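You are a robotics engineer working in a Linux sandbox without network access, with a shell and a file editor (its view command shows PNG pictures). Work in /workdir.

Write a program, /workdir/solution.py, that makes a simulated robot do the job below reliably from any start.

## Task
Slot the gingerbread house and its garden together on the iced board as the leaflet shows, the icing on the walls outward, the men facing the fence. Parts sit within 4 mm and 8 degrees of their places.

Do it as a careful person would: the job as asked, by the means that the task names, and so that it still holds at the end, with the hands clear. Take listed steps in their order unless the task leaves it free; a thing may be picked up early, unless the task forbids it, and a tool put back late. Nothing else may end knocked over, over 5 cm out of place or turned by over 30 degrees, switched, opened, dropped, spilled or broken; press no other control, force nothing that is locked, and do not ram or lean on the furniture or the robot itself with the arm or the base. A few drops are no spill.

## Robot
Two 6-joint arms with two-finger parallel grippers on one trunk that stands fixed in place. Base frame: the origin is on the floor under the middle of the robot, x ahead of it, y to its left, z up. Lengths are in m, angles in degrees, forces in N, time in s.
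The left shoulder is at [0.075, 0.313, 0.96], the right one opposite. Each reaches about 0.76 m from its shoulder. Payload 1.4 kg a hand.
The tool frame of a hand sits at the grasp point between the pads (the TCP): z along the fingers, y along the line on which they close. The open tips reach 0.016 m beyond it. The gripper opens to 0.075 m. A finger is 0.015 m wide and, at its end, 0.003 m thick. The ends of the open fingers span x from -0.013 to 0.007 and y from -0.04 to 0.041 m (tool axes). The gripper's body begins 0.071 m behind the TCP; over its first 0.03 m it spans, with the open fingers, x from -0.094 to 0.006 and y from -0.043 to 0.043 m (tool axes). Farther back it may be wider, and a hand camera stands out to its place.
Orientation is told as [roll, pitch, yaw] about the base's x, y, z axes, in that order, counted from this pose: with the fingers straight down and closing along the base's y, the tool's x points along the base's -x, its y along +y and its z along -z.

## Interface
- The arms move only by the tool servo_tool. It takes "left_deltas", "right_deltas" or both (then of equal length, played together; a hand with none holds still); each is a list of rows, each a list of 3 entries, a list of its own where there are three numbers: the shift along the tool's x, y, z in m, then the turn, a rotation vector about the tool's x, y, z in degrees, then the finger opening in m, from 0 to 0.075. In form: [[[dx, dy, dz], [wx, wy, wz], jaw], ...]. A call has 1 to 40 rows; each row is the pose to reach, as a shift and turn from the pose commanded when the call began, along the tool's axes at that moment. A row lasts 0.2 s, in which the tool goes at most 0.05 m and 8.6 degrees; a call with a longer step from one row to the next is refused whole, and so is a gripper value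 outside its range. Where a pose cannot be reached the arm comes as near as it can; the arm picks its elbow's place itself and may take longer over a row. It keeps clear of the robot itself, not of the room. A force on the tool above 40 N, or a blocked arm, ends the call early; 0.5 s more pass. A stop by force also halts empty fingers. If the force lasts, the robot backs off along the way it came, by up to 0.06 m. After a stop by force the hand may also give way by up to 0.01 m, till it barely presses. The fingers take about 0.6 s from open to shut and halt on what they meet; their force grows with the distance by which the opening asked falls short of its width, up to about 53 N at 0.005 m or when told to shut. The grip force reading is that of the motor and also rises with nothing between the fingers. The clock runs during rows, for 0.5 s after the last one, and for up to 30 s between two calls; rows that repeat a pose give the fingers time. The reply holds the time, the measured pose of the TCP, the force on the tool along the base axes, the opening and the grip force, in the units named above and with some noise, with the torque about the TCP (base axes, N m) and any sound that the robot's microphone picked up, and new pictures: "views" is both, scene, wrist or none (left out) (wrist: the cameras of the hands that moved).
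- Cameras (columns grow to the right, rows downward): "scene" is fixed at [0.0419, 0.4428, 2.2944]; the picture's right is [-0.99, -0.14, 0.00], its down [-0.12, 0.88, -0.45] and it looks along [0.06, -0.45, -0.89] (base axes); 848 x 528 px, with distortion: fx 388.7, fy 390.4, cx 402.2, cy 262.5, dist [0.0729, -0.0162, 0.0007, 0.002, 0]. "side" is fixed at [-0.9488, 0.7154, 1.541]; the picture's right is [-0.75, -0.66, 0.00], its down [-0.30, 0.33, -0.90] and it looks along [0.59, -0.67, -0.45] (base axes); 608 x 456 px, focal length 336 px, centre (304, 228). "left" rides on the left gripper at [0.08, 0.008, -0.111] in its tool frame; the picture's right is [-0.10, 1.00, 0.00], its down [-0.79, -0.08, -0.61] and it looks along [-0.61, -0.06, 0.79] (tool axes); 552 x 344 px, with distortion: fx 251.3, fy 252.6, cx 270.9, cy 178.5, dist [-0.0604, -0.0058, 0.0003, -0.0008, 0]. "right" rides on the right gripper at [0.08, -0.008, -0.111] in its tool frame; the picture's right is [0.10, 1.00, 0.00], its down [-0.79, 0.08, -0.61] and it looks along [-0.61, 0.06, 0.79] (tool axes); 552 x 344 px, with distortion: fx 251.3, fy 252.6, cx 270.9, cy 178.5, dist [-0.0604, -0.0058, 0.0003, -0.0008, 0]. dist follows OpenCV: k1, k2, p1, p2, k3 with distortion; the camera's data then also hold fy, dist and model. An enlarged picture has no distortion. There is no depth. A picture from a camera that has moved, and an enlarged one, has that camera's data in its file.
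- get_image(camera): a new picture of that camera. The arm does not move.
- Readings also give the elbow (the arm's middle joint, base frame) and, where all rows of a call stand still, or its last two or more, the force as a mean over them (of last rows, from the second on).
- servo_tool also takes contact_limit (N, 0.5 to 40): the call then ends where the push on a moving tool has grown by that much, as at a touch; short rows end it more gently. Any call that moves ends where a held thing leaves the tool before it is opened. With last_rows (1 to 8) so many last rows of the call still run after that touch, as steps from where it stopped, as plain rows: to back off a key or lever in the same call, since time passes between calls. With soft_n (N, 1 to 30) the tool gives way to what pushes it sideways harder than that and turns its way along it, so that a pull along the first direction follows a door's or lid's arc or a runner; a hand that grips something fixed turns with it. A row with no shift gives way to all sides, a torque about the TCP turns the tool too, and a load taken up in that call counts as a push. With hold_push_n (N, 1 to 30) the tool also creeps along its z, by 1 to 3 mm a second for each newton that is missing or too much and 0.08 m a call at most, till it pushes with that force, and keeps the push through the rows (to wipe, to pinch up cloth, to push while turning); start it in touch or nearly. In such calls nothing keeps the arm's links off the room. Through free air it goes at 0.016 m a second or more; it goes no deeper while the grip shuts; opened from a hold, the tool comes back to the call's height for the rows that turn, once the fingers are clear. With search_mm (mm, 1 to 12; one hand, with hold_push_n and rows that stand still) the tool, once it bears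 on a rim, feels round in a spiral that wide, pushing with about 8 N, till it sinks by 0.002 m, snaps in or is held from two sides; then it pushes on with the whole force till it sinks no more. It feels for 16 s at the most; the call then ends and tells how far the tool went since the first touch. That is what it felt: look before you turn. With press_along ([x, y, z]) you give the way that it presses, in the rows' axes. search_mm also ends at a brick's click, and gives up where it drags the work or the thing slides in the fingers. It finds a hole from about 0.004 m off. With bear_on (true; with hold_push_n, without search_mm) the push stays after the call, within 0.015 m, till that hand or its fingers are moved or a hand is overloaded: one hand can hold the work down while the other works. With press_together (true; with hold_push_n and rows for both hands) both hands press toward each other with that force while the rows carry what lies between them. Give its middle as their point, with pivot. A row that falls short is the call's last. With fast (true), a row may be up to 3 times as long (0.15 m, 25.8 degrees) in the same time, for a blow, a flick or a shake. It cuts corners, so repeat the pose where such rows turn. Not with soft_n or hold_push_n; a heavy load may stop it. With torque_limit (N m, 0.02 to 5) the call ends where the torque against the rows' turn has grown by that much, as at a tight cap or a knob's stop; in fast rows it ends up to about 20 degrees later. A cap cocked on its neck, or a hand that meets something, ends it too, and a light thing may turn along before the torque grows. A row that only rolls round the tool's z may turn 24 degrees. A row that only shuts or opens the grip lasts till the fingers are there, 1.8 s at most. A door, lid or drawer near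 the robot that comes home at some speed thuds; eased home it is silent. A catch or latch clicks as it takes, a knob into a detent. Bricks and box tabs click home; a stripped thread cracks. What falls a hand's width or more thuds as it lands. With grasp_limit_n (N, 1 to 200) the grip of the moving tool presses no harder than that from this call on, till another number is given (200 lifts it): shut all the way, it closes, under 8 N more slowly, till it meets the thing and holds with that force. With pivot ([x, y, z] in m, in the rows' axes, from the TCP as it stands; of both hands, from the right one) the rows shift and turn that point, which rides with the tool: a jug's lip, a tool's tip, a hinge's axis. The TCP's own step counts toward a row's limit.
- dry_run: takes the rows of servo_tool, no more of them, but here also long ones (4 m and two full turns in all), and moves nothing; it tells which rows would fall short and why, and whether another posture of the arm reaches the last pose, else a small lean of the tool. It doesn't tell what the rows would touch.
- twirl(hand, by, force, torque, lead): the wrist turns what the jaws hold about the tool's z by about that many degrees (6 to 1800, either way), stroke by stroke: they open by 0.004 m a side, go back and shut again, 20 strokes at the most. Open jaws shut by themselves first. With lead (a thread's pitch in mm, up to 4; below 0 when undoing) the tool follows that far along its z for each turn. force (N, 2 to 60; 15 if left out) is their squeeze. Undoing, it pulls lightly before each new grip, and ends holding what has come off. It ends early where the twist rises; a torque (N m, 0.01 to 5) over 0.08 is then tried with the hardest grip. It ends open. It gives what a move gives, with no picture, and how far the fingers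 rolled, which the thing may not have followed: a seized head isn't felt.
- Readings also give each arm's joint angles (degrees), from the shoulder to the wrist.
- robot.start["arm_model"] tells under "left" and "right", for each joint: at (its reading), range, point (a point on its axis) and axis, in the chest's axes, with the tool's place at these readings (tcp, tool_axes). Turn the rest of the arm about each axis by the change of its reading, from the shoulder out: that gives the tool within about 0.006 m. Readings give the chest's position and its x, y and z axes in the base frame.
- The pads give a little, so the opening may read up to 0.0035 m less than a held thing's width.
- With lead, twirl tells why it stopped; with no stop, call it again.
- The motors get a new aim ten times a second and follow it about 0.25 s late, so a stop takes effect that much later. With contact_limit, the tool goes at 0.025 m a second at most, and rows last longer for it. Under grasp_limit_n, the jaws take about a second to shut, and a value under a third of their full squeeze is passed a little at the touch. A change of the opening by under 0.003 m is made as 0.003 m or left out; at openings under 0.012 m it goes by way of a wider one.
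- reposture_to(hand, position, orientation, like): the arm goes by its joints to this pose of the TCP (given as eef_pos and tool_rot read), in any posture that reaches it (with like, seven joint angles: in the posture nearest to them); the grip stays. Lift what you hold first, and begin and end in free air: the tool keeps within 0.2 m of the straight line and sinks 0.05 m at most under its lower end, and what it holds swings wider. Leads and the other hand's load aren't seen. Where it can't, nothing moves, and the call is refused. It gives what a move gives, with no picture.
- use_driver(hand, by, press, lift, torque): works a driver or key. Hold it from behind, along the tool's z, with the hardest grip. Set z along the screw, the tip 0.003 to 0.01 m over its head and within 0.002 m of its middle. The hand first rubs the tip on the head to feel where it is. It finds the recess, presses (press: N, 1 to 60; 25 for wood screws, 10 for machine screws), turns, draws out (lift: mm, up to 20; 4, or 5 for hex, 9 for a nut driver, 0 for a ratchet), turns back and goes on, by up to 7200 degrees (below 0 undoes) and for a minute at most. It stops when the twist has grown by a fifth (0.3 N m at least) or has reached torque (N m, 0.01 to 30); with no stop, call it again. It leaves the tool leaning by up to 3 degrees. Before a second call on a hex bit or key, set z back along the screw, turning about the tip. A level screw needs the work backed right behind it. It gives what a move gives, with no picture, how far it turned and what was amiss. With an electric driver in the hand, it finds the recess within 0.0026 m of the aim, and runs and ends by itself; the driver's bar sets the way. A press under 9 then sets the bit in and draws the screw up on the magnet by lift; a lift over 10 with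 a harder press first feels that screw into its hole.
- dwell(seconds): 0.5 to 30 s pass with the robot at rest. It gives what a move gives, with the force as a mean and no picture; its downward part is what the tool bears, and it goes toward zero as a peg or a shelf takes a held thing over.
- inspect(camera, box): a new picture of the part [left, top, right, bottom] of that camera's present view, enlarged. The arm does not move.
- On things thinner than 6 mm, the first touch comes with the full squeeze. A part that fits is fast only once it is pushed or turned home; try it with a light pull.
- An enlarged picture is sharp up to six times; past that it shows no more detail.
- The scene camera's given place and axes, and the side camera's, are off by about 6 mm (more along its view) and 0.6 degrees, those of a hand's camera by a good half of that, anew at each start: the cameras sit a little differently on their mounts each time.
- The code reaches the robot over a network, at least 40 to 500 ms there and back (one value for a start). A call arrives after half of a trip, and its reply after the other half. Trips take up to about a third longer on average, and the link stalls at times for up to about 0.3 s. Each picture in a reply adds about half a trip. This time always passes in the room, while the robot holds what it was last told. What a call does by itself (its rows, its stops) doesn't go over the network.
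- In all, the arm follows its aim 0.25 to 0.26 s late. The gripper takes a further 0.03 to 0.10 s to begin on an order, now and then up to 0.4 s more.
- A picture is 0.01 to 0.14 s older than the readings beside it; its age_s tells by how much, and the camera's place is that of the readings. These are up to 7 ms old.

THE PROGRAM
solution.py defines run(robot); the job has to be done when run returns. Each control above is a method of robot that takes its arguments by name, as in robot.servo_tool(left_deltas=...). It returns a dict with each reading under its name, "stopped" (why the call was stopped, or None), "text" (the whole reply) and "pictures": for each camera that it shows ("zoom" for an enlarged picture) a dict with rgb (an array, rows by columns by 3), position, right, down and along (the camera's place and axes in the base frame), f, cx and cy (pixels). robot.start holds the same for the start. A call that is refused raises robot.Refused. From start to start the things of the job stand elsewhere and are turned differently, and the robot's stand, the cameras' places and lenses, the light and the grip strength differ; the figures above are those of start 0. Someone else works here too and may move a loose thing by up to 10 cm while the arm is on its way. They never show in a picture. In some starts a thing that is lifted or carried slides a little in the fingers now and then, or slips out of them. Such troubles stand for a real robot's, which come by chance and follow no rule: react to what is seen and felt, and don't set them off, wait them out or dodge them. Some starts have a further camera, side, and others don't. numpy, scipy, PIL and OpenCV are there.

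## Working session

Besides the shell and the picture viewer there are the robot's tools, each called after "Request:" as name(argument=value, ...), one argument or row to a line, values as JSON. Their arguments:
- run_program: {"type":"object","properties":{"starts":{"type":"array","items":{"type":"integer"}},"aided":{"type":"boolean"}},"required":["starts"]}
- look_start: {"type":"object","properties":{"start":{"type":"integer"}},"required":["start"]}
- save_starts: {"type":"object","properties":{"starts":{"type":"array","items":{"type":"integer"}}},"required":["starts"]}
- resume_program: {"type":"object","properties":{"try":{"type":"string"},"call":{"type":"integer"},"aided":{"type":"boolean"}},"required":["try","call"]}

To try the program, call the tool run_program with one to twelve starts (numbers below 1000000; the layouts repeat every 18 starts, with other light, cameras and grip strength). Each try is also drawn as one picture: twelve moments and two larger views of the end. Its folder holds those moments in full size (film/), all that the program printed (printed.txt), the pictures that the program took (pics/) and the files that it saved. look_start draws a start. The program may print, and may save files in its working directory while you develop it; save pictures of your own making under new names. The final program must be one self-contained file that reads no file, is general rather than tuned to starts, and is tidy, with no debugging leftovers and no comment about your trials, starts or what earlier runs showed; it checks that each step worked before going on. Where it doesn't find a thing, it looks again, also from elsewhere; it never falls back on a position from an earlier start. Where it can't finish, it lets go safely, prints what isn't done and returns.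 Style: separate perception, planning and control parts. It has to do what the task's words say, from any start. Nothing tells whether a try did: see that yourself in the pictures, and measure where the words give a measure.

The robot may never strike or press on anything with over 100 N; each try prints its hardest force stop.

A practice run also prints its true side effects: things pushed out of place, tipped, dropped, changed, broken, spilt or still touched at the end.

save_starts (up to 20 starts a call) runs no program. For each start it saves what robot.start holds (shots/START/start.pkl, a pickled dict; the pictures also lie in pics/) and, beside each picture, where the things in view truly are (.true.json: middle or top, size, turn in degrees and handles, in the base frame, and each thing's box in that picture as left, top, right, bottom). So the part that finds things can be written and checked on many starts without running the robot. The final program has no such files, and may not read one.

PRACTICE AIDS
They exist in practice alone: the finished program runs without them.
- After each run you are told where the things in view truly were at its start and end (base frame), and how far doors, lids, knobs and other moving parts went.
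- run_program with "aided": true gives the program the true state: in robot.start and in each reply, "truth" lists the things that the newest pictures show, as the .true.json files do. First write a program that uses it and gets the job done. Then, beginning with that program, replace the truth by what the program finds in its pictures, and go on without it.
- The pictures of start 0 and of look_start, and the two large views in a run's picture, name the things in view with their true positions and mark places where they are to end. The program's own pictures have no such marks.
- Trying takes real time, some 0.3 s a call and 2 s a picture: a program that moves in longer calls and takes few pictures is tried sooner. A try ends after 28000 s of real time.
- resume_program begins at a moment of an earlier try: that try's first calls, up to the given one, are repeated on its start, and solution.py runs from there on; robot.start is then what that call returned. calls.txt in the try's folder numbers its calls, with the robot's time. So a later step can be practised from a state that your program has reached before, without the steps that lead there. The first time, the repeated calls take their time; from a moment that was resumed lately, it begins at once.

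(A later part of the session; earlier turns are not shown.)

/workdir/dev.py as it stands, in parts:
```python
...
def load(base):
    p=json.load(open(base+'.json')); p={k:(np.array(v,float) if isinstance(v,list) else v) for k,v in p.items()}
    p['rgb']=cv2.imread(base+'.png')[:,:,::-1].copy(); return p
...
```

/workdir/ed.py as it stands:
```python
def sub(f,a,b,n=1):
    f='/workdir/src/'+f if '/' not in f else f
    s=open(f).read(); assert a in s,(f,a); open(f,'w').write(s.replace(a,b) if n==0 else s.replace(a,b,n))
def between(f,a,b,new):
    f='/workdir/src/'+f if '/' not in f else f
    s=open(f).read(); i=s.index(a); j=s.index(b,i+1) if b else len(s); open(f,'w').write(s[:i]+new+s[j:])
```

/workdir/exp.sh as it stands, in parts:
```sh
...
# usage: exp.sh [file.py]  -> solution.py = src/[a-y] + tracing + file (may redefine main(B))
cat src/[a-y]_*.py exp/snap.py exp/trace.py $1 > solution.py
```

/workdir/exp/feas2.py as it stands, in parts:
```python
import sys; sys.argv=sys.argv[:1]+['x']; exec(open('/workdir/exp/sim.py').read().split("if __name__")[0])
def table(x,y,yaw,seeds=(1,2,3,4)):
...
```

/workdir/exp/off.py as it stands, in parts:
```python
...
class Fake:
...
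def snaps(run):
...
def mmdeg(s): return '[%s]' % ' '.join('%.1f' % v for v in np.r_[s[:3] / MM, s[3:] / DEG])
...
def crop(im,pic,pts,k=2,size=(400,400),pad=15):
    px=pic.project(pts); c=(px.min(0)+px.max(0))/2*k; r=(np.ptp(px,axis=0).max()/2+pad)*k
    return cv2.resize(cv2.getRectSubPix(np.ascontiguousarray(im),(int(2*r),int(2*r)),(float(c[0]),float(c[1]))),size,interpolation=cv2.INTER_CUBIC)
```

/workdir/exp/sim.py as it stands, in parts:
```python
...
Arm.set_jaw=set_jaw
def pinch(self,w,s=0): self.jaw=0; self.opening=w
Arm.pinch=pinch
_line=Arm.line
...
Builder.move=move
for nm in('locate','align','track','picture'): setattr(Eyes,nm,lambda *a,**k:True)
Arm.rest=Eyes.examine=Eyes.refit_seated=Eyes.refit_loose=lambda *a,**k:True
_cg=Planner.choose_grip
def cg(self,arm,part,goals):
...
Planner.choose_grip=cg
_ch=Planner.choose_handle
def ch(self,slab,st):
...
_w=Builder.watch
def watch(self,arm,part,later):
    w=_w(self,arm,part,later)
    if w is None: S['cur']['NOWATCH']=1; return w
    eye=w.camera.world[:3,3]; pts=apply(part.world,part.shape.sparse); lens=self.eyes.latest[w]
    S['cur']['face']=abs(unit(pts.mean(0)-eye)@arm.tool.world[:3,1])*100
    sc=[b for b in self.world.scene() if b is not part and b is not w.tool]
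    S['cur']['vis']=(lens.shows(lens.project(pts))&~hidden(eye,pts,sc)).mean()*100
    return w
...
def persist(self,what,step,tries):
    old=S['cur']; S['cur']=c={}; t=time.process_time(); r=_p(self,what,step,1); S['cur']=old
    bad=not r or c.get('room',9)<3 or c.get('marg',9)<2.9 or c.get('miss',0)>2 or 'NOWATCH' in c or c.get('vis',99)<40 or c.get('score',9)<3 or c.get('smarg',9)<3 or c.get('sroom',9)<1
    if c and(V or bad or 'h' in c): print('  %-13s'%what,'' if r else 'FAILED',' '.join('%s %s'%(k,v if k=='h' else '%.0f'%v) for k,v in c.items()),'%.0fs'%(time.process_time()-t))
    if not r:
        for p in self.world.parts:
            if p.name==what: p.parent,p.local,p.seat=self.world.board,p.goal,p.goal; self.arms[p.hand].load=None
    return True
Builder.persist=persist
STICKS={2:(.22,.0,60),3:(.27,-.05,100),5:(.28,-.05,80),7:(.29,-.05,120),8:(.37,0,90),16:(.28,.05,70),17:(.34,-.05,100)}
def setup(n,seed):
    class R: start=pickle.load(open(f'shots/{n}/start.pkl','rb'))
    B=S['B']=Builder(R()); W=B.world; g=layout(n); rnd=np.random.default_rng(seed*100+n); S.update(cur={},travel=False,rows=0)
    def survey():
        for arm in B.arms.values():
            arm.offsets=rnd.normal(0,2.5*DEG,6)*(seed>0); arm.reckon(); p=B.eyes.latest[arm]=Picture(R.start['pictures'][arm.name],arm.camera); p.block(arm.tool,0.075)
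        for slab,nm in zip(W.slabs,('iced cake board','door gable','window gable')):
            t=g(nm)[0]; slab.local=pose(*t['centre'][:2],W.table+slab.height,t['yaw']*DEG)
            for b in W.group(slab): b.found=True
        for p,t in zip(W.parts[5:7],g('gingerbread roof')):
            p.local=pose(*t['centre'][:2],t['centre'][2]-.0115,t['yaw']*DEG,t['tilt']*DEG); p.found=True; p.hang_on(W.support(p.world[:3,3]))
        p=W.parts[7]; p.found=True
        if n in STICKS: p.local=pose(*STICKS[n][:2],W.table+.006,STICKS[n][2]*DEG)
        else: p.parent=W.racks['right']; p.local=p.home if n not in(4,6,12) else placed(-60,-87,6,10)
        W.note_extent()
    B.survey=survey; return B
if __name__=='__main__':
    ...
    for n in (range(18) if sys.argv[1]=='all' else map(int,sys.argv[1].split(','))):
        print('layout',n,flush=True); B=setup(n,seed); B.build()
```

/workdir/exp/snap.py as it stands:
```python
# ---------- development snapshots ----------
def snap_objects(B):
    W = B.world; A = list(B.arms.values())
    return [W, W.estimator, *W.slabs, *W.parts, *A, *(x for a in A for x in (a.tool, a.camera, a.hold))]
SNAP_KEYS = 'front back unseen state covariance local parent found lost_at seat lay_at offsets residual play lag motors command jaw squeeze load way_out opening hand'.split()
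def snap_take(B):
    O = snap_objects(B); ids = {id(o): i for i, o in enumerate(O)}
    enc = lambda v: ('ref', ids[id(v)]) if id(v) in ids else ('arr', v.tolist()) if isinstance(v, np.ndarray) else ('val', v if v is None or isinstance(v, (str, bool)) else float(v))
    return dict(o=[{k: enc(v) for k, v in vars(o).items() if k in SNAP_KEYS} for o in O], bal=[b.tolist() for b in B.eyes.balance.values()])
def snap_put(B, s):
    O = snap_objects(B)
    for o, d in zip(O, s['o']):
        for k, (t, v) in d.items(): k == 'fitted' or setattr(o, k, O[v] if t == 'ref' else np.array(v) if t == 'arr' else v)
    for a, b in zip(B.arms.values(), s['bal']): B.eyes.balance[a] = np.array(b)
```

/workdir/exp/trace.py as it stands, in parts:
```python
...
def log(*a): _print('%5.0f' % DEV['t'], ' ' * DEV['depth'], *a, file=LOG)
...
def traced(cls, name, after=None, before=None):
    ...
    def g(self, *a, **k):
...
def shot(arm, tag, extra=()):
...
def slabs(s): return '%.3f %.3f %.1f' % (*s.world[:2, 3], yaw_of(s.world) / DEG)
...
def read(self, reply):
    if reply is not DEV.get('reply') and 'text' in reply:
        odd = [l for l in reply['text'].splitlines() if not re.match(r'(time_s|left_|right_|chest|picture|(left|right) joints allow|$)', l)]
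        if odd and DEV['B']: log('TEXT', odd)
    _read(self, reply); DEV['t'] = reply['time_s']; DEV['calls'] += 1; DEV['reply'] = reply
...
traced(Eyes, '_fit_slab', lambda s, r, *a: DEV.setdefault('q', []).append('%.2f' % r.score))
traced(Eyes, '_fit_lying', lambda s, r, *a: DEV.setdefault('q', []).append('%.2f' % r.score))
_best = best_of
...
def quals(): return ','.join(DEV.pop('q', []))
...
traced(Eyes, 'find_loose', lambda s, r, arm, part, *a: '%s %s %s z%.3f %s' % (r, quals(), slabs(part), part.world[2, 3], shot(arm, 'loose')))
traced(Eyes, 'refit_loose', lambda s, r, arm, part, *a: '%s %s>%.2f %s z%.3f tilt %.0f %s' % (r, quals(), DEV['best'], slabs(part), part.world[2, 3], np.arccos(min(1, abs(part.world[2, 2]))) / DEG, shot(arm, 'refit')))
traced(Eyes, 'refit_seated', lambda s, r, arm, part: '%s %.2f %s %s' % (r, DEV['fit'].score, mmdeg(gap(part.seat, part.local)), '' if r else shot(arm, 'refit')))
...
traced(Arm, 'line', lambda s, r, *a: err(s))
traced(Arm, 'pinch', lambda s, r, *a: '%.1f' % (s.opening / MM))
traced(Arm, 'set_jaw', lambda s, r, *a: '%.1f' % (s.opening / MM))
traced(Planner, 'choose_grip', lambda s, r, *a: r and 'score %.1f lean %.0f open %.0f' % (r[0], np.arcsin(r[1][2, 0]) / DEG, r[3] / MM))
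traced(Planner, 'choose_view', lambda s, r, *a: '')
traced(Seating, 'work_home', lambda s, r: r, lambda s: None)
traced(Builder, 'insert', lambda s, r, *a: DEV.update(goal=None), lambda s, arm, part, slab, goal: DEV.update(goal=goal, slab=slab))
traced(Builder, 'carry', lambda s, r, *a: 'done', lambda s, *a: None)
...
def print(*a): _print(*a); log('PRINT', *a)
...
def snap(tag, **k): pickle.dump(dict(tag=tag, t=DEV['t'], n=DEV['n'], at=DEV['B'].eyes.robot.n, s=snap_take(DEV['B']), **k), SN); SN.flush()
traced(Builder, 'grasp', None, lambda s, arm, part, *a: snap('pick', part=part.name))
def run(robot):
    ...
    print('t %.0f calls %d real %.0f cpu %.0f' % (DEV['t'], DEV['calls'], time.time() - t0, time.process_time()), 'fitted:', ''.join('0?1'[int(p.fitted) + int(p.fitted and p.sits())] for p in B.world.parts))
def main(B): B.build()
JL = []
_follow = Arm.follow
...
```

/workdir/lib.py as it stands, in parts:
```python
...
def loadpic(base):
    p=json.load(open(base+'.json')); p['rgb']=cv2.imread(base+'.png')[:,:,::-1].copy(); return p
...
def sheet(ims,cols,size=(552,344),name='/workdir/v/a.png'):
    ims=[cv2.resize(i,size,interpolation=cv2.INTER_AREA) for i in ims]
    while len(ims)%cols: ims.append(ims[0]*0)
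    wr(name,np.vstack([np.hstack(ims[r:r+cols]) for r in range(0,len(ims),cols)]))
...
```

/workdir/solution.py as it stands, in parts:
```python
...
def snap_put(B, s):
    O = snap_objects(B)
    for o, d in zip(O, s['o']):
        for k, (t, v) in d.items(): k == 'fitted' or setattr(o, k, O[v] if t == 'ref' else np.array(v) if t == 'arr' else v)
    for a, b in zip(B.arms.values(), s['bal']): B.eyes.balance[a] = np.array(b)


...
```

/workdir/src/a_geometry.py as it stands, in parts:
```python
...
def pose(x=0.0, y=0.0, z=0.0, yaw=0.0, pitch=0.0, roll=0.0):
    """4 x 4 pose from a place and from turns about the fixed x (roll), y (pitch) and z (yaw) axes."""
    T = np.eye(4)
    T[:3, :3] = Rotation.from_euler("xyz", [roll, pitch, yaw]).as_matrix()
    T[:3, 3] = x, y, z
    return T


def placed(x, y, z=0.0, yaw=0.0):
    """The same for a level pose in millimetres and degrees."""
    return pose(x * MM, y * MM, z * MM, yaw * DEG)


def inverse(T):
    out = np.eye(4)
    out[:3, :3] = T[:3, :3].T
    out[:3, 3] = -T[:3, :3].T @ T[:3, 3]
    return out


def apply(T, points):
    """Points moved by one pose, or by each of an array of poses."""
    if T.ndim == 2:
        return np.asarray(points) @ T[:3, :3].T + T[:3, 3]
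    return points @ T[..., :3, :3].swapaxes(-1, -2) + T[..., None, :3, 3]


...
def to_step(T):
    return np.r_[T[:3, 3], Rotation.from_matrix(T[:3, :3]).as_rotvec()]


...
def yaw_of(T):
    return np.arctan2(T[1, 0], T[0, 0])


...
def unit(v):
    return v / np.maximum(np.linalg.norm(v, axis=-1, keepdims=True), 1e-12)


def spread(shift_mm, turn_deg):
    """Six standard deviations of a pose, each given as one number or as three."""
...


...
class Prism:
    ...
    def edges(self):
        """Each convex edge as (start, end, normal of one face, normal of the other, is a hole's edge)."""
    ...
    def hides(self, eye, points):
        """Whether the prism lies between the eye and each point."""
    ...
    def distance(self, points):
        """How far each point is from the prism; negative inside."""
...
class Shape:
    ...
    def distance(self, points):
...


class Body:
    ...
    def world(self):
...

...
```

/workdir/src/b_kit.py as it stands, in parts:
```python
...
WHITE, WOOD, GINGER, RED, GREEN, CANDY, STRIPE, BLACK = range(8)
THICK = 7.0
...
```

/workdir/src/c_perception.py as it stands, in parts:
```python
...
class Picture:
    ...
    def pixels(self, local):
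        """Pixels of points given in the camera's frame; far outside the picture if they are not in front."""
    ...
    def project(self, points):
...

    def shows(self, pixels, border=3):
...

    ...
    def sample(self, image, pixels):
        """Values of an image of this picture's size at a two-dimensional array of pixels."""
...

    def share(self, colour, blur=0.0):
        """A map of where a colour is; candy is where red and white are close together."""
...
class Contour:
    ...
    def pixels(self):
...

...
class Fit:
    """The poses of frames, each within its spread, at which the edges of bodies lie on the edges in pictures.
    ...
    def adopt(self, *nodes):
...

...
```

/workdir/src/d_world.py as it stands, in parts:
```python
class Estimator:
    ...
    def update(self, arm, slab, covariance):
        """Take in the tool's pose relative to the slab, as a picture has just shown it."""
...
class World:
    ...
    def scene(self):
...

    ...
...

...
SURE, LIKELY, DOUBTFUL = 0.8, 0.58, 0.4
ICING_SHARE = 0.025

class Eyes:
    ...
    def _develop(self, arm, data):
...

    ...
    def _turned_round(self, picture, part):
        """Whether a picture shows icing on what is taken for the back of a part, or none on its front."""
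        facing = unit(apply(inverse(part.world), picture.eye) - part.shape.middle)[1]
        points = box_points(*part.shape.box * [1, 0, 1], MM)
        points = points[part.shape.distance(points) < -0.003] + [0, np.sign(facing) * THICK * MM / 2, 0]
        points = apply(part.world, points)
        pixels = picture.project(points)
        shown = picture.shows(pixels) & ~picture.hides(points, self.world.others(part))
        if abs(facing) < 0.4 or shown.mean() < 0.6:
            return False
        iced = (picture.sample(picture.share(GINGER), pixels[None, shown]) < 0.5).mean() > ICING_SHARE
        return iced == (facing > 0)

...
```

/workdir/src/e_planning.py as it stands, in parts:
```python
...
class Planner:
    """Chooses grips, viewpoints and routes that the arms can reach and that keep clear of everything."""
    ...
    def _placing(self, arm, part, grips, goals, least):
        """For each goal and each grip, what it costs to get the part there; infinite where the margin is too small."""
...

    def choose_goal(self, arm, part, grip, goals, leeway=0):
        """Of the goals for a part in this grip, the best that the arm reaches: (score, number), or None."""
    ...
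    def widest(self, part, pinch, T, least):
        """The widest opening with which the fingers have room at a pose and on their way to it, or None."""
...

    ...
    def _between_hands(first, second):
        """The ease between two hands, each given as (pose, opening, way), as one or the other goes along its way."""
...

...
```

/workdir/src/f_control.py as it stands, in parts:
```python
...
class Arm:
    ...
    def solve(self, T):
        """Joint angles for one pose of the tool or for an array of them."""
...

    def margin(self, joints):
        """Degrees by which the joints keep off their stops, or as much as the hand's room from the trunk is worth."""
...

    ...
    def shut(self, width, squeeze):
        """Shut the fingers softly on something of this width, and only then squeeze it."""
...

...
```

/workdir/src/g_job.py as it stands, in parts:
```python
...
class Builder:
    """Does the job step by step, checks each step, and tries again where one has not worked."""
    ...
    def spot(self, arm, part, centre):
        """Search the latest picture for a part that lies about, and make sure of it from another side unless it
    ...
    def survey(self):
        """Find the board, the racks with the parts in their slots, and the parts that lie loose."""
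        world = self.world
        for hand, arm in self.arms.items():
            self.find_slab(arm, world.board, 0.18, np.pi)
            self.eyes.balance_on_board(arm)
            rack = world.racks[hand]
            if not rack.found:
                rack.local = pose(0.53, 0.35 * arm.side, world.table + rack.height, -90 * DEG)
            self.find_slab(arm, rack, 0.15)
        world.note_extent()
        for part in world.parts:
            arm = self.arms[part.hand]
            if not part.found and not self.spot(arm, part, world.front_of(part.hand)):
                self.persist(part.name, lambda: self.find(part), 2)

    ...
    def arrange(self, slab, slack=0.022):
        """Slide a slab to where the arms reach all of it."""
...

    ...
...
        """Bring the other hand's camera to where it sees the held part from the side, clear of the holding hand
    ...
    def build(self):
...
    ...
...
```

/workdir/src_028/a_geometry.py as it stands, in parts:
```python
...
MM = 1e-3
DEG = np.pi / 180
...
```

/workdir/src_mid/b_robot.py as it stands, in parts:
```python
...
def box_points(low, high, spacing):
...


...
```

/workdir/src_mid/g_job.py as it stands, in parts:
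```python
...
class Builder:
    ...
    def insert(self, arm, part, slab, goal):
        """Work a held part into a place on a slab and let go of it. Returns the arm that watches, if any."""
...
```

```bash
    # ---- sliding the board and the racks ----

    def slide(self, slab, way):
        """Pinch a slab and slide it along a way, or as far along it as one grip reaches."""
        for part in self.planner.in_the_way(slab, self.planner.stages(slab, way)):
            self.persist(part.name, lambda: self.stow(part), 3)
        self.empty_hands()
        arm, grip, width, opening, count = self.planner.choose_handle(slab, self.planner.stages(slab, way))
        arm.jaw = opening
        if not self.approach(arm, slab, lambda: slab.world @ grip, UP * 0.035):
            raise Setback(f"the {slab.name} has been moved")
        arm.reach_in(slab.world @ grip, UP * 0.035, (opening - width) / 3)
        arm.shut(width, SLAB_GRIP_FORCE if width > THICK * MM else 18)
        grip = inverse(slab.world) @ arm.tool.world
        try:
            arm.drag(self.planner.stages(slab, way)[1:count] @ grip)
        finally:
            now = arm.tool.world @ inverse(grip)
            slab.local = pose(*now[:2, 3], slab.world[2, 3], yaw_of(now))
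            self.world.estimator.loosen(slab, 0.01, 4 * DEG)
        arm.set_jaw(opening)
        arm.way_out = shifted(arm.tool.world, UP * 0.055)
        arm.back_out()
        if not self.eyes.locate(arm, slab):
            self.find_slab(arm, slab)

    def arrange(self, slab, slack=0.022):
        """Slide a slab to where the arms reach all of it."""
        for _ in range(3):
            way = self.planner.working_place(slab, slack)
            if way is not None:
                self.slide(slab, way)

    def restore(self, rack):
        """Slide a rack back to where it lay, as far as the board leaves room."""
        for _ in range(3):
            short = (rack.lay_at - rack.world)[:2, 3]
            if short[0] > 0.012 and np.linalg.norm(short) > 0.025:
                self.slide(rack, [shifted(rack.world, [short[0], 0, 0])])

    # ---- getting a part into a hand ----

    def grasp(self, part, grip):
        """Pinch a part where it is."""
        if grip is None:
            raise Setback("no grip reaches it")
        arm, pinch, eyes, planned = grip.arm, grip.pinch, self.eyes, part.world
        arm.jaw = grip.opening

        def approach():
            if not self.approach(arm, part.parent, lambda: part.world @ grip.pose, part.world[:3, :3] @ pinch.clear):
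                raise Setback("it has been moved")
        approach()
        if not (eyes.refit_loose(arm, part, part.world) if part.seat is None else eyes.refit_seated(arm, part)):
            if part.seat is None or self.examine(part) < DOUBTFUL:
                self.world.lose(part)
                raise Setback("it is not where it was")
            approach()
        if not near(planned, part.world):
            raise Setback("it lies differently")
        lift = part.world[:3, 2] * (part.kind.rise + 0.01) if part.fitted else UP * 0.045
        play = (grip.opening - pinch.width) / 4
        try:
            arm.reach_in(part.world @ grip.pose, part.world[:3, :3] @ pinch.clear, play, pinch.dip)
            arm.take(part, grip)
        except Setback:
            if part.seat is None:
                self.world.lose(part)
            raise
        arm.way_out = shifted(arm.tool.world, lift)

    def watch(self, arm, later):
        """Bring the other hand's camera to where it sees the held part from the side, clear of the holding hand
        now and at a later pose. Returns that arm, or None if there is no such place."""
        watcher, points = self.world.other(arm), apply(arm.load.world, arm.load.shape.sparse[::3])
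        try:
            watcher.jaw = WIDE_OPEN
            self.move(watcher, self.planner.choose_view(
                watcher, self.eyes.latest[watcher], points, 0.28, arm.tool.world[:3, 1],
                avoid=[Body("hand", GRIPPER, later)], backdrop=self.world.board))
        except Setback:
            return None
        return watcher

    def align(self, arm, watcher, slab):
        if not self.eyes.align(arm, watcher, arm.load, slab):
            self.find_slab(self.world.other(arm), slab)
            raise Setback(f"the {slab.name} was out of sight")

    def show(self, arm):
        """Show the held part to the other hand's camera, to see how it sits in the fingers."""
        self.travel(arm, self.planner.choose_showing(arm))
        self.align(arm, self.watch(arm, arm.tool.world), self.world.board)

    def hand_over(self, giver, goals):
        part, taker = giver.load, self.world.other(giver)
        self.show(giver)
        meeting, grip = self.planner.choose_meeting(giver, taker, goals)
        self.travel(giver, giver.solve(meeting @ inverse(giver.held)))
        taker.jaw, clear = grip.opening, part.world[:3, :3] @ grip.pinch.clear
        self.move(taker, taker.solve(shifted(part.world @ grip.pose, farther(clear, 0.03))))
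        self.eyes.refit_held(taker, part)
        taker.reach_in(part.world @ grip.pose, clear, (grip.opening - grip.pinch.width) / 4)
        taker.take(part, grip)
        giver.load, taker.way_out = None, None
        giver.set_jaw(giver.pinch.openings[0])
        giver.way_out = shifted(giver.tool.world, part.world[:3, :3] @ farther(giver.pinch.clear, 0.03))
        giver.back_out()

    def fetch(self, part, slab, place):
        """Get a part into a hand that can put it in a place on a slab. Returns that arm, and the place as it suits."""
        world, planner, places = self.world, self.planner, place @ part.kind.turns
        self.empty_hands(part)
        if world.holder(part) is None:
            if not part.found:
                self.find(part)
            self.grasp(part, planner.direct_grip(part, slab.world @ places) or planner.any_grip(part))
        for _ in range(4):
            arm = world.holder(part)
            if arm.pinch is part.kind.pinch:
                goal = planner.choose_goal(arm, part, inverse(arm.held), slab.world @ places, 1)
                if goal is not None:
                    return arm, places[goal[1]]
            self.hand_over(arm, slab.world @ places)
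        raise Setback("no hand holds it the right way")

    # ---- putting it in ----

    def bring_over(self, seating):
        """Bring a held part over its place, and see how it sits in the fingers. The other hand's camera sees that
        best: at the place itself if the part faces it there, or else on the way. Returns that arm if it stays."""
        arm, part = seating.arm, seating.part
        height = part.kind.rise + 0.008
        faces = seating.slab is self.world.board and abs(seating.tool(0)[1, 1]) > 0.7
        if not faces:
            self.show(arm)
        seating.slant = self.planner.choose_slant(seating, self.attempts[part])
        self.attempts[part] += 1
        self.travel(arm, arm.solve(seating.start(height)))
        watcher = self.watch(arm, seating.tool(0)) if faces else None
        self.align(arm, watcher, seating.slab)
        if np.linalg.norm(gap(arm.tool.world, seating.start(height))[:3]) > 0.03:
            raise Setback(f"the {seating.slab.name} has been moved")
        return watcher

    def carry(self, part, slab, place):
        """Take a part, work it into a place on a slab and let go of it. Returns the arm that watches, if any."""
        arm, goal = self.fetch(part, slab, place)
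        seating = Seating(arm, part, slab, goal)
        watcher = self.bring_over(seating)
        if slab is self.world.board:
            seating.goal = shifted(goal, part.follows())
        arm.way_out = shifted(seating.start(part.kind.rise), UP * 0.005)
        if not seating.work_home():
            raise Setback("it does not go in")
        self.let_go(seating, goal)
        return watcher

    def let_go(self, seating, goal):
        arm, part, pinch = seating.arm, seating.part, seating.arm.pinch
        seating.set_straight(goal)
        arm.set_jaw(self.planner.widest(part, pinch, arm.tool.world, pinch.room + 0.002) or pinch.openings[-1])
        arm.load, part.parent, part.local, part.seat = None, seating.slab, goal, goal
        arm.way_out = shifted(arm.tool.world, part.world[:3, :3] @ farther(pinch.clear, 0.015))
        arm.back_out()

    def stow(self, part):
        """Put a part back in its rack."""
        self.carry(part, self.world.racks[part.hand], part.home)
        if part.lies:
            part.seat = None

    def put_down(self, arm):
        """Lay the held part down wherever there is room."""
        spot = self.planner.choose_spot(arm)
        self.travel(arm, arm.solve(shifted(spot, UP * 0.04)))
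        arm.way_out = arm.tool.world
        arm.line(spot, pace=0.005)
        arm.set_jaw(arm.pinch.openings[0])
        self.world.lose(arm.load)
        arm.back_out()

    def empty_hands(self, keep=None):
        for part in self.world.parts:
            if part is not keep and self.world.holder(part) is not None:
                self.persist(part.name, lambda: self.stow(part), 1)
            if part is not keep and self.world.holder(part) is not None:
                self.put_down(self.world.holder(part))

    def uncover(self, part):
        """Take off what lies on a part."""
        for other in self.world.upon(part)[::-1]:
            if other.fitted:
                self.uncover(other)
                self.stow(other)

    # ---- checking ----

    def examine(self, part, watcher=None):
        """Look how a part sits in its seat: in the watching arm's latest picture, and from other sides unless
        that shows it sitting well. Returns how well it is seen there."""
        eyes, arm, seen = self.eyes, self.arms[part.hand], []

        def sits(viewer):
            seen.append((eyes.examine(viewer, part), part.local))
            return seen[-1][0] > LIKELY and part.sits()
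        if watcher is not None and sits(watcher) or self.look_for(
                arm, apply(part.world, part.shape.sparse[::3]), 0.24, lambda: eyes.track(arm, part.parent) and sits(arm),
                2, along=part.world[:3, 2 if part.lies else 1], backdrop=part.parent):
            return seen[-1][0]
        if not seen:
            self.find_slab(arm, part.parent)
            raise Setback(f"the {part.parent.name} was out of sight")
        score, part.local = highest(seen)
        return score

    def verify(self, part, watcher=None):
        """See that a part is down in its seat, and set it straight if it leans or has shifted there."""
        board = self.world.board
        for last in (False, False, True):
            if self.examine(part, watcher) < DOUBTFUL:
                self.world.lose(part)
                raise Setback("it is not in its place")
            if not part.is_down():
                raise Setback("it is not down in its place")
            if part.sits() or last:
                return
            goal, watcher = part.seat, None
            self.grasp(part, self.planner.direct_grip(part, board.world @ goal[None]))
            self.let_go(Seating(self.world.holder(part), part, board, goal), goal)

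    def review(self):
        """Look once more at all parts that later work may have disturbed. Returns those that need more work."""
        world, eyes, board = self.world, self.eyes, self.world.board
        unsure = [part for part in world.parts if part.fitted and (part.lies or not world.upon(part))]
        for arm in self.arms.values():
            points = np.vstack([apply(part.world, part.shape.sparse[::12]) for part in unsure or [board]])
            if unsure and self.look_for(arm, points, 0.3, lambda: eyes.locate(arm, board), 2, backdrop=board):
                unsure = [part for part in unsure if not eyes.confirm(arm, part)]
        return [part for part in world.parts
                if not part.fitted or part in unsure and not (self.examine(part) > DOUBTFUL and part.sits())]

    # ---- the whole ----

    def fit(self, part):
        """Put a part in its place on the board, and see that it and the parts under it stand straight."""
        world, watcher = self.world, None
        if not part.found:
            self.find(part)
        if not (part.fitted and part.is_down()):
            self.uncover(part)
            for slab in (world.racks[part.hand], world.board) if world.holder(part) is None else ():
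                self.persist(slab.name, lambda: self.arrange(slab, 0.04), 2)
            watcher = self.carry(part, world.board, part.goal)
        if watcher is not None and not self.eyes.locate(watcher, world.board):
            watcher = None
        self.verify(part, watcher)
        for support in part.rests_on if not part.lies else ():
            self.persist(support.name, lambda: self.verify(support, None if watcher in self.parked else watcher), 1)

    def build(self):
        """Do the job. Returns the parts that are not in their places."""
        world = self.world
        pending = list(world.parts)

        def review():
            pending[:] = self.review()
        self.first_look()
        if not self.persist("survey", self.survey, 3):
            return pending
        for slab in world.slabs[::-1]:
            self.persist(slab.name, lambda: self.arrange(slab), 5)
        for _ in range(4):
            while pending and self.persist(pending[0].name, lambda: self.fit(pending[0]), 8):
                pending.pop(0)
            if pending or not self.persist("review", review, 3) or not pending:
                break
        return pending

    def tidy_up(self):
        """Let go of everything, slide the racks back and take the hands away."""
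        self.persist("hands", self.empty_hands, 2)
        for rack in self.world.racks.values():
            if rack.lay_at is not None:
                self.persist(rack.name, lambda: self.restore(rack), 3)
        for arm in self.arms.values():
            self.persist(arm.name + " arm", lambda: self.park(arm), 2)


def run(robot):
    builder = Builder(robot)
    undone = builder.build()
    builder.tidy_up()
    print("Not done: " + ", ".join(part.name for part in undone) if undone else "All parts are in their places.")
EOF
cat > /tmp/e3.py <<'EOF'
import sys; sys.path.insert(0,'/workdir')
from ed import *
D,E,G='src/d_world.py','src/e_planning.py','src/a_geometry.py'
between(E,"    def at_home(self","    def choose_handle(","")
sub(E,"self.at_home(part)","self.world.at_home(part)")
sub(D,"    def upon(self",'''    def front_of(self, hand):
        """The middle of the front of a hand's rack, where the loose parts belong."""
        return apply(self.racks[hand].world, np.array([45 * SIDES[hand], -170, 0]) * MM)

    def at_home(self, part):
        return any(near(T, part.world, 8, 10) for T in self.racks[part.hand].world @ part.home @ part.kind.turns)

    def lose(self, part):
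        """All that is known of a part now is where it was last."""
        if self.holder(part) is not None:
            self.holder(part).load = None
        part.hang_on(None)
        part.found, part.seat, part.lost_at = False, None, part.middle

    def upon(self''')
sub(D,"    def align(self",'''    def confirm(self, arm, part):
        """Whether the latest picture leaves no doubt that a part sits well."""
        before = part.local
        if self.examine(arm, part) > LIKELY + 0.1 and part.sits():
            return True
        part.local = before
        return False

    def align(self''')
sub(D,"(self, pictures, part, near, sizes)","(self, pictures, part, about, sizes)")
s=open(D).read(); a=s.index("    def _fit_lying"); b=s.index("    def _turned_round")
import re
body=re.sub(r'\bnear\b(?! a pose)','about',s[a:b]); open(D,'w').write(s[:a]+body+s[b:])
sub(G,"def ranked(options):",'''def near(A, B, shift_mm=25, turn_deg=8):
    return bool((np.abs(gap(A, B)) < spread(shift_mm, turn_deg)).all())


def ranked(options):''')
sub('src/g_job.py',"if not near(planned, part.world):","if not near(planned, part.world, 25, 15):")
EOF
python /tmp/e3.py; python -c "
from lib import *
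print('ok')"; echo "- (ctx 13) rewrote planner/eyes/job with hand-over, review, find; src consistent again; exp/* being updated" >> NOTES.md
```

```text
ok
```

```bash
cd /workdir && cat > /tmp/e4.py <<'EOF'
import sys; sys.path.insert(0,'/workdir')
from ed import *
J='src/g_job.py'
sub(J,'''            arm = self.arms[part.hand]
            if not part.found and not self.spot(arm, part, world.front_of(part.hand)):
''','''            if not part.found:
''')
S='exp/sim.py'
sub(S,"def pinch(self,w,s=0): self.jaw=0; self.opening=w\nArm.pinch=pinch","def shut(self,w,s=0): self.jaw=0; self.opening=w\nArm.shut=shut")
sub(S,"for nm in('locate','align','track','picture'): setattr(Eyes,nm,lambda *a,**k:True)","for nm in('locate','align','track','refit_held','confirm'): setattr(Eyes,nm,lambda *a,**k:True)\nEyes.picture=lambda s,arm:s.latest[arm]")
between(S,"_cg=Planner.choose_grip","_ch=Planner",'''_g=Builder.grasp
def grasp(self,part,r):
    S['part']=part
    if r:
        k=part.kind; c=S['cur']; c['score']=r.score; c['lean']=np.arccos(-r.pose[:3,2]@r.pinch.way)/DEG; c['open']=r.opening/MM
        if r.arm.name!=part.hand or r.pinch is not k.pinch: c.setdefault('h',[]).append(r.arm.name[0]+':'+pname(k,r.pinch))
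    return _g(self,part,r)
Builder.grasp=grasp
def pname(k,p): return 'std' if p is k.pinch else 'foot' if p in k.feet else 'edge%d'%k.edges.index(p)
_cm=Planner.choose_meeting
def cm(self,g,t,goals):
    t0=time.process_time(); T,r=_cm(self,g,t,goals)
    S['cur'].setdefault('h',[]).append('>%s:%s m%.0f/%.0f e%.0f %.0fs'%(t.name[0],pname(g.load.kind,r.pinch),g.margin(g.solve(T@inverse(g.held))),t.margin(t.solve(T@r.pose)),1e3*self._between_hands((inverse(g.held),g.pinch.openings[0],g.pinch.clear),(r.pose,r.opening,r.pinch.clear)),time.process_time()-t0)); return T,r
Planner.choose_meeting=cm
_wd=Planner.widest
_lg=Builder.let_go
def lg(self,st,goal):
    _lg(self,st,goal); S['cur']['rel']=st.arm.jaw/MM
Builder.let_go=lg
''')
sub(S,"def watch(self,arm,part,later):\n    w=_w(self,arm,part,later)","def watch(self,arm,later):\n    w=_w(self,arm,later); part=arm.load")
sub(S,"self.arms[p.hand].load=None","p.found=True; [setattr(a,'load',None) for a in self.arms.values()]")
sub(S,"STICKS={2:(.22,.0,60)","STICKS={2:(.213,-.066,50)")
sub(S,"p.local=p.home if n not in(4,6,12) else","p.local=placed(-111.5,-179,8,126) if n==13 else p.home if n not in(4,6,12) else")
sub(S,"    B.survey=survey; return B","    B.survey=survey; B.first_look=lambda:None; return B")
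sub(S,"B=setup(n,seed); B.build()","B=setup(n,seed); B.build(); B.tidy_up()")
EOF
python /tmp/e4.py; time V=1 python exp/sim.py 13 1
```

```text
layout 13
  ridge stick    score 11 lean 5 open 36 room 21 marg 9 miss 0 face 84 vis 80 slants 1 smarg 35 sroom -3 rel 21 1s
  right rack     h ['r(-5,-115)t-15 9/9'] room 25 marg 21 miss 0 1s
  left rack      h ['l(5,-115)t0 10/10'] room 11 marg 12 miss 0 0s
  board          h ['l(0,40)t-45 18/18'] room 24 marg 22 miss 0 0s
  door gable     score 12 lean 20 open 31 room 18 marg 3 miss 0 face 87 vis 95 slants 2 smarg 24 sroom 24 rel 31 1s
  window gable   score 13 lean 5 open 31 room 18 marg 2 miss 0 face 88 vis 90 slants 1 smarg 29 sroom 24 rel 31 2s
  left wall      score 6 lean 30 open 31 room 10 marg 11 miss 0 slants 1 smarg 24 sroom 40 face 82 vis 94 rel 16 1s
  right wall     score 7 lean 15 open 31 room 10 marg 11 miss 0 slants 1 smarg 35 sroom 40 face 91 vis 95 rel 16 1s
  door           score 9 lean 10 open 31 room 3 marg 12 miss 0 slants 1 smarg 14 sroom 3 face 79 vis 72 rel 31 3s
  left roof      score 14 lean 0 open 44 room 22 marg 12 miss 0 face 89 vis 71 slants 1 smarg 28 sroom 14 rel 44 2s
  right roof     score 13 lean 0 open 44 room 22 marg 11 miss 0 face 89 vis 62 slants 1 smarg 27 sroom 1 rel 44 2s
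  ridge stick    score 9 lean 10 open 36 room 19 marg 12 miss 0 slants 1 smarg 18 sroom 5 face 89 vis 83 rel 21 1s
  short tree     score 11 lean 30 open 31 room 18 marg 12 miss 0 face 87 vis 63 slants 4 smarg 47 sroom 23 rel 31 4s
  tall tree      score 10 lean 10 open 31 room 18 marg 2 miss 0 slants 1 smarg 18 sroom 33 face 91 vis 90 rel 31 2s
  left man       score 11 lean 25 open 31 room 18 marg 12 miss 0 face 90 vis 79 slants 3 smarg 43 sroom 24 rel 31 2s
  right man      score 16 lean 0 open 31 room 8 marg 8 miss 0 face 84 vis 82 slants 4 smarg 29 sroom 14 rel 31 4s
  left fence     score 14 lean 0 open 31 room 18 marg 12 miss 0 face 81 vis 80 slants 2 smarg 32 sroom 23 rel 31 2s
  right fence    score 15 lean 0 open 31 room 18 marg 11 miss 0 face 84 vis 81 slants 2 smarg 32 sroom 24 rel 31 2s
  left post      score 15 lean 0 open 36 room 17 marg 3 miss 0 face 87 vis 61 slants 2 smarg 30 sroom 14 rel 36 2s
  right post     score 15 lean 0 open 36 room 17 marg 11 miss 0 face 87 vis 61 slants 7 smarg 43 sroom 10 rel 36 4s
  review         room 40 marg 8 1s
  left rack      h ['l(5,-88)t0 9/9'] room 37 marg 10 miss 0 0s
  right rack     h ['r(-5,-88)t22 9/9'] room 40 marg 11 miss 0 0s
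  right arm      room 40 marg 19 0s
real	0m36.778s
user	0m39.670s
sys	0m0.591s
```

```bash
cd /workdir && export OMP_NUM_THREADS=1 OPENBLAS_NUM_THREADS=1; (python exp/sim.py all 1 > /tmp/sim1.txt 2>&1 &) ; cat > /tmp/e5.py <<'EOF'
import sys; sys.path.insert(0,'/workdir')
from ed import *
T='exp/trace.py'
sub(T,"traced(Eyes, '_fit_lying', lambda s, r, *a: DEV.setdefault('q', []).append('%.2f' % r.score))","traced(Eyes, '_fit_lying', lambda s, r, *a: DEV.setdefault('q', []).append('%.2f' % r[0]))")
sub(T,"""'%s %s>%.2f %s z%.3f tilt %.0f %s' % (r, quals(), DEV['best'], slabs(part), part.world[2, 3], np.arccos(min(1, abs(part.world[2, 2]))) / DEG, shot(arm, 'refit')))""",
 """'%s %s mid %s yaw %.0f up %s %s' % (r, quals(), part.middle / MM, yaw_of(part.world) / DEG, part.world[2, :3] * 100, shot(arm, 'refit')))
traced(Eyes, '_turned_round', lambda s, r, *a: '%s' % r)
traced(Eyes, 'refit_held', lambda s, r, arm, part: '%.2f res %s %s' % (DEV['best'], mmdeg(to_step(arm.residual)), shot(arm, 'held')))""")
sub(T,"traced(Arm, 'pinch',","traced(Arm, 'shut',")
between(T,"traced(Planner, 'choose_grip'","traced(Planner, 'choose_view'",'''def pname(k, p): return 'std' if p is k.pinch else 'foot' if p in k.feet else 'edge%d' % k.edges.index(p)
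def gname(part, r): return r and '%s %s score %.1f lean %.0f open %.0f' % (r.arm.name, pname(part.kind, r.pinch), r.score, np.arccos(min(1, -r.pose[:3, 2] @ r.pinch.way)) / DEG, r.opening / MM)
traced(Builder, 'grasp', None, lambda s, part, r: log('  grip', gname(part, r)))
traced(Planner, 'choose_meeting', lambda s, r, g, *a: gname(g.load, r[1]))
traced(Builder, 'hand_over', lambda s, r, *a: 'done', lambda s, *a: None)
traced(Builder, 'review', lambda s, r: [p.name for p in r], lambda s: None)
traced(Builder, 'find', lambda s, r, *a: 'done', lambda s, *a: None)
''')
sub(T,"traced(Builder, 'insert', lambda s, r, *a: DEV.update(goal=None), lambda s, arm, part, slab, goal: DEV.update(goal=goal, slab=slab))",
 "traced(Builder, 'bring_over', lambda s, r, st: DEV.update(goal=st.goal, slab=st.slab))\ntraced(Builder, 'let_go', lambda s, r, *a: DEV.update(goal=None))\ntraced(Builder, 'recover', lambda s, r: DEV.update(goal=None))")
sub(T,"lambda s, arm, part, *a: snap('pick', part=part.name))","lambda s, part, *a: snap('pick', part=part.name))")
sub(T,"def main(B): B.build()","def main(B):\n    undone = B.build(); B.tidy_up(); print('undone', [p.name for p in undone])")
EOF
python /tmp/e5.py; ls runs/028* | head -20; cat > /tmp/ice.py <<'EOF'
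exec(open('/workdir/exp/off.py').read())
res={}
ims=[]
for run in sorted(glob.glob('runs/028_start*')+glob.glob('runs/027_start*')):
    try: S=[s for s in snaps(run) if s['tag']=='pic' and 'file' in s]
    except Exception as e: print(run,e); continue
    R=Fake(run); B=Builder(R)
    for i,sn in enumerate(S[:-1]):
        if not sn['zoom']: continue
        snap_put(B,S[i]['s']); arm=B.arms[sn['cam']]
        pic=B.eyes._develop(arm,loadpic(sn['file']))
        for part in B.world.parts:
            if not(part.kind.one_sided and part.found): continue
            if not pic.shows(pic.project(apply(part.world,part.shape.sparse))).mean()>.6: continue
            fit=Fit([pic],[part],{part:spread(2,2)},B.world.scene())
            if fit.score<.75: continue
            fit.adopt()
            facing = unit(apply(inverse(part.world), pic.eye) - part.shape.middle)[1]
            points = box_points(*part.shape.box * [1, 0, 1], MM)
            points = points[part.shape.distance(points) < -0.003] + [0, np.sign(facing) * THICK * MM / 2, 0]
            points = apply(part.world, points); pixels = pic.project(points)
            shown = pic.shows(pixels) & ~pic.hides(points, [b for b in B.world.scene() if b is not part])
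            if abs(facing)<.4 or shown.mean()<.6: continue
            v=(pic.sample(pic.share(GINGER), pixels[None, shown]) < 0.5).mean()
            res.setdefault((part.name.split()[1] if 'gable' not in part.name else part.name,'front' if facing<0 else 'back'),[]).append(v)
for k,v in sorted(res.items()): print(k,len(v),np.round(np.percentile(v,[0,10,50,90,100])*100,1))
EOF
time python /tmp/ice.py
```

```text
runs/028_start11:
calls.txt
film
film.png
joints.pkl
log.txt
o_001_find.jpg
o_002_find.jpg
o_003_find.jpg
o_004_refit.jpg
o_004_refit_z.jpg
o_005_loose.jpg
o_006_find.jpg
o_007_refit.jpg
o_007_refit_z.jpg
o_008_loose.jpg
o_009_refit.jpg
o_009_refit_z.jpg
o_010_loose.jpg
o_011_refit.jpg
('door gable', 'back') 2 [0.9 1.  1.3 1.6 1.7]
('door gable', 'front') 31 [ 8.7  9.5 13.8 17.3 18.5]
('man', 'back') 11 [0.  0.  1.2 3.8 4.7]
('man', 'front') 19 [ 6.4  8.7 15.2 26.4 28.5]
('wall', 'back') 53 [0.  0.1 0.4 3.9 9. ]
('wall', 'front') 20 [ 9.5 11.3 14.4 17.7 22.6]
('window gable', 'back') 16 [0.3 0.3 0.8 2.2 2.5]
('window gable', 'front') 8 [11.7 11.8 13.1 19.7 20.2]
real	1m3.275s
user	0m59.817s
sys	0m1.627s
```

```bash
cd /workdir && export OMP_NUM_THREADS=1 OPENBLAS_NUM_THREADS=1; cat > /tmp/p.py <<'EOF'
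s=open('/tmp/ice.py').read()
s=s.replace("            res.setdefault(","""            if .03<v<.095:
                im=np.clip(pic.rgb,0,255).astype('u1'); m=pic.sample(pic.share(GINGER), pixels[None, shown])[0]<.5
                for p in pixels[shown][m]: cv2.circle(im,(int(p[0]),int(p[1])),1,(0,0,255),-1)
                im=crop(im,pic,points,1,(260,260)); cv2.putText(im,'%s %.1f'%('F' if facing<0 else 'B',v*100),(4,20),0,.7,(255,0,0),2); ims.append(im)
            res.setdefault(""")
s+="sheet(ims[:20],5,(260,260))\n"
open('/tmp/ice.py','w').write(s)
EOF
python /tmp/p.py; python /tmp/ice.py >/dev/null; cat /tmp/sim1.txt
```

```text
layout 0
  right rack     h ['r(-5,-115)t0 6/6'] room 11 marg 17 miss 0 0s
  left rack      h ['l(5,-115)t0 6/6'] room 11 marg 19 miss 0 0s
  board          h ['l(-40,40)t-15 9/9'] room 25 marg 20 miss 0 0s
  left rack      h ['l(5,-88)t0 6/6'] room 40 marg 21 miss 0 0s
  right rack     h ['r(-5,-88)t0 6/6'] room 40 marg 18 miss 0 0s
layout 1
  board          h ['r(40,40)t0 5/5'] room 40 marg 15 miss 0 0s
  door gable     score 13 lean 15 open 31 room 18 marg 2 miss 0 face 90 vis 96 slants 2 smarg 25 sroom 24 rel 31 1s
layout 2
  ridge stick    score -6 lean 15 open 36 room 2 marg 10 miss 0 face 90 vis 86 slants 1 smarg 19 sroom -3 rel 21 2s
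  board          h ['l(-40,40)t0 6/6'] room 23 marg 14 miss 0 3s
ridge stick: there is no way to hand it over
  ridge stick   FAILED score 9 lean 30 open 36 room 11 marg 12 miss 0 face 89 vis 76 2s
layout 3
```

View /workdir/v/a.png

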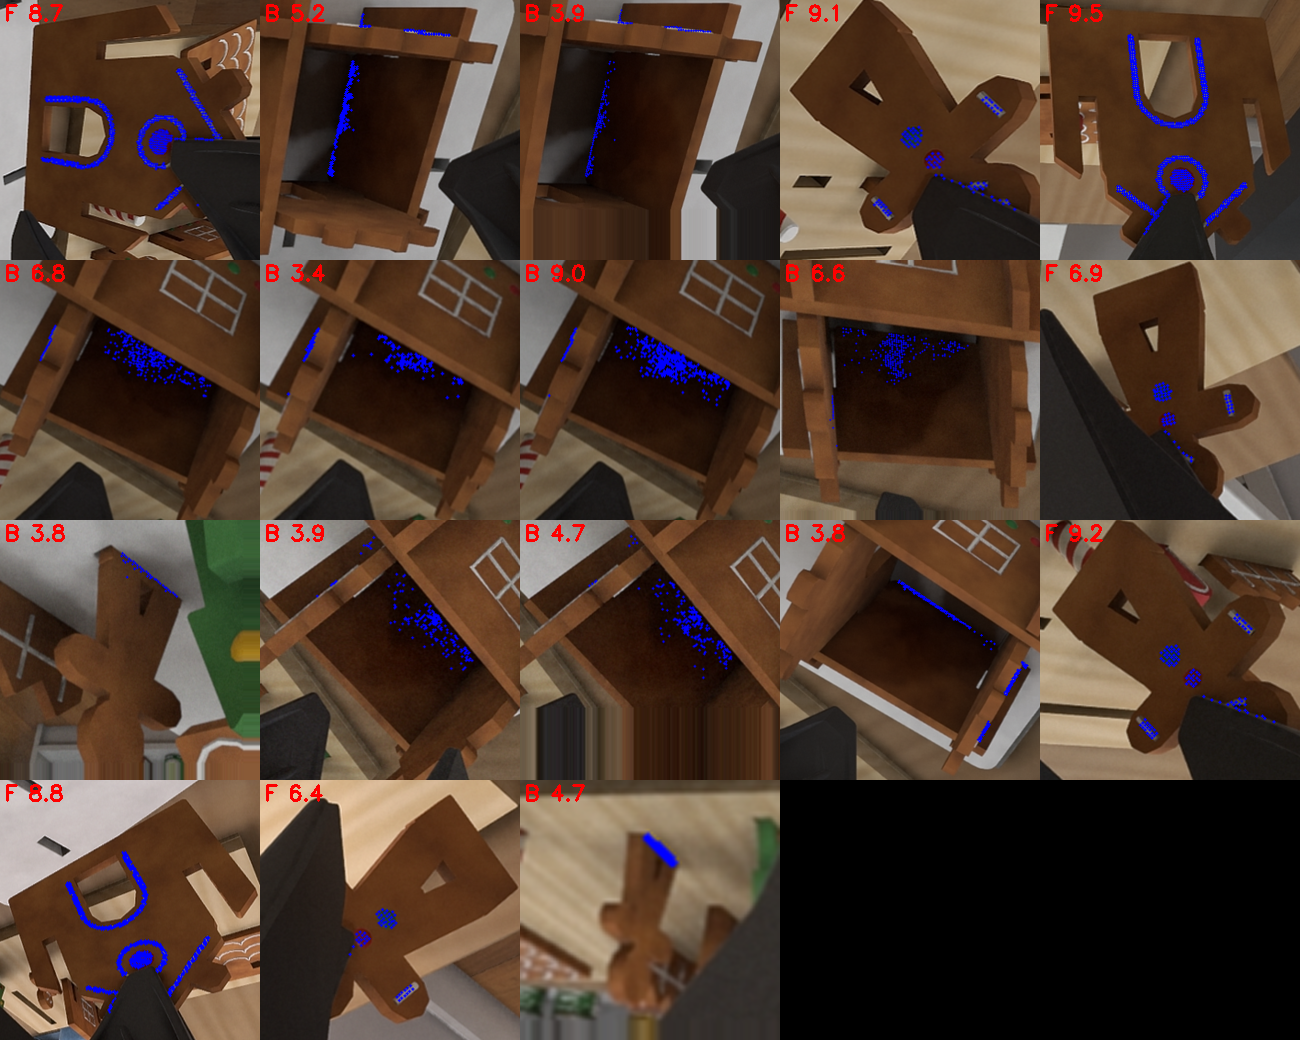

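```bash
cd /workdir && export OMP_NUM_THREADS=1 OPENBLAS_NUM_THREADS=1; python - <<'EOF'
from ed import *
sub('d_world.py',"ICING_SHARE = 0.025","ICING_SHARE = 0.04")
sub('d_world.py',"shown.mean() < 0.6:","shown.mean() < 0.75:")
sub('g_job.py',"        if part.lies:\n            part.seat = None\n","        if part.lies:\n            part.local, part.seat = part.home, None\n")
EOF
python exp/sim.py 2 1; cat /tmp/sim1.txt | grep -v "rack \|board "
```

```text
layout 2
  ridge stick    score -6 lean 15 open 36 room 2 marg 10 miss 0 face 90 vis 86 slants 1 smarg 19 sroom -3 rel 21 2s
  board          h ['l(-40,40)t0 6/6'] room 23 marg 14 miss 0 3s
ridge stick: there is no way to hand it over
  ridge stick   FAILED score 9 lean 30 open 36 room 11 marg 12 miss 0 face 89 vis 76 2s
layout 0
layout 1
  door gable     score 13 lean 15 open 31 room 18 marg 2 miss 0 face 90 vis 96 slants 2 smarg 25 sroom 24 rel 31 1s
layout 2
  ridge stick    score -6 lean 15 open 36 room 2 marg 10 miss 0 face 90 vis 86 slants 1 smarg 19 sroom -3 rel 21 2s
ridge stick: there is no way to hand it over
  ridge stick   FAILED score 9 lean 30 open 36 room 11 marg 12 miss 0 face 89 vis 76 2s
layout 3
  ridge stick    score 4 lean 10 open 36 room 14 marg 9 miss 0 face 87 vis 82 slants 1 smarg 22 sroom -3 rel 21 1s
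  ridge stick    score 2 lean 10 open 28 room 22 marg 13 miss 0 slants 1 smarg 17 sroom 5 face 91 vis 88 rel 21 1s
layout 4
/workdir/exp/sim.py:45: RuntimeWarning: invalid value encountered in arccos
  k=part.kind; c=S['cur']; c['score']=r.score; c['lean']=np.arccos(-r.pose[:3,2]@r.pinch.way)/DEG; c['open']=r.opening/MM
  door gable     score 15 lean 0 open 31 room 18 marg 2 miss 0 face 90 vis 94 slants 2 smarg 26 sroom 24 rel 31 1s
layout 5
```

```bash
cd /workdir && export OMP_NUM_THREADS=1 OPENBLAS_NUM_THREADS=1; cat > /tmp/d.py <<'EOF'
import sys; sys.argv=['x']; __name__='x'
exec(open('/workdir/exp/sim.py').read())
for n in (2,3):
    B=setup(n,1); B.survey(); W=B.world; P=B.planner
    for slab in W.slabs[::-1]: B.arrange(slab)
    for p in W.parts[:7]: p.parent,p.local,p.seat=W.board,p.goal,p.goal
    p=W.parts[7]; arm=B.arms['right']; pinch=p.kind.pinch; goals=W.board.world@p.goal@p.kind.turns
    print(n,W.racks['right'].world[:3,3]*1e3,yaw_of(W.racks['right'].world)/DEG,W.board.world[:3,3]*1e3,yaw_of(W.board.world)/DEG,p.world[:3,3]*1e3)
    picks=p.world@pinch.grips; m=arm.margin(arm.solve(picks)); c=P._placing(arm,p,pinch.grips,goals,2).min(0)
    for k,g in enumerate(pinch.grips):
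        if abs(g[0,3])<.03 and m[k]>0 and np.isfinite(c[k]): print('  x%.0f head %.0f lean %.0f m %.0f cost %.0f'%(g[0,3]*1e3,g[1,1],np.arcsin(g[2,0])/DEG,m[k],c[k]),P.widest(p,pinch,picks[k],pinch.room),P.choose_goal(arm,p,g,goals))
EOF
python /tmp/d.py | head -60
```

```text
  ridge stick    score -6 lean 15 open 36 room 2 marg 10 miss 0 face 90 vis 86 slants 1 smarg 19 sroom -3 rel 21 2s
2 [ 444. -312.  757.] -80.0 [368.   22.9 764. ] -72.0 [ 232.  -232.6  763. ]
  x-17 head 1 lean 5 m 1 cost 15 None None
  ridge stick    score 4 lean 10 open 36 room 14 marg 9 miss 0 face 87 vis 82 slants 1 smarg 22 sroom -3 rel 21 1s
3 [ 510. -367.  757.] -88.0 [368.  -26.2 764. ] -72.0 [ 311.1 -258.9  763. ]
  x0 head 1 lean 0 m 2 cost 3 None (np.float64(-11.641999282623331), np.int64(2))
  x1 head 1 lean 5 m 10 cost 14 None None
  x-17 head 1 lean 5 m 1 cost 8 None (np.float64(-16.856621365098633), np.int64(2))
  x16 head 1 lean -10 m 2 cost 2 None (np.float64(-3.6817868122845567), np.int64(0))
  x17 head 1 lean -5 m 8 cost 3 None (np.float64(-8.250335624089743), np.int64(2))
  x18 head 1 lean 0 m 14 cost 9 None None
```

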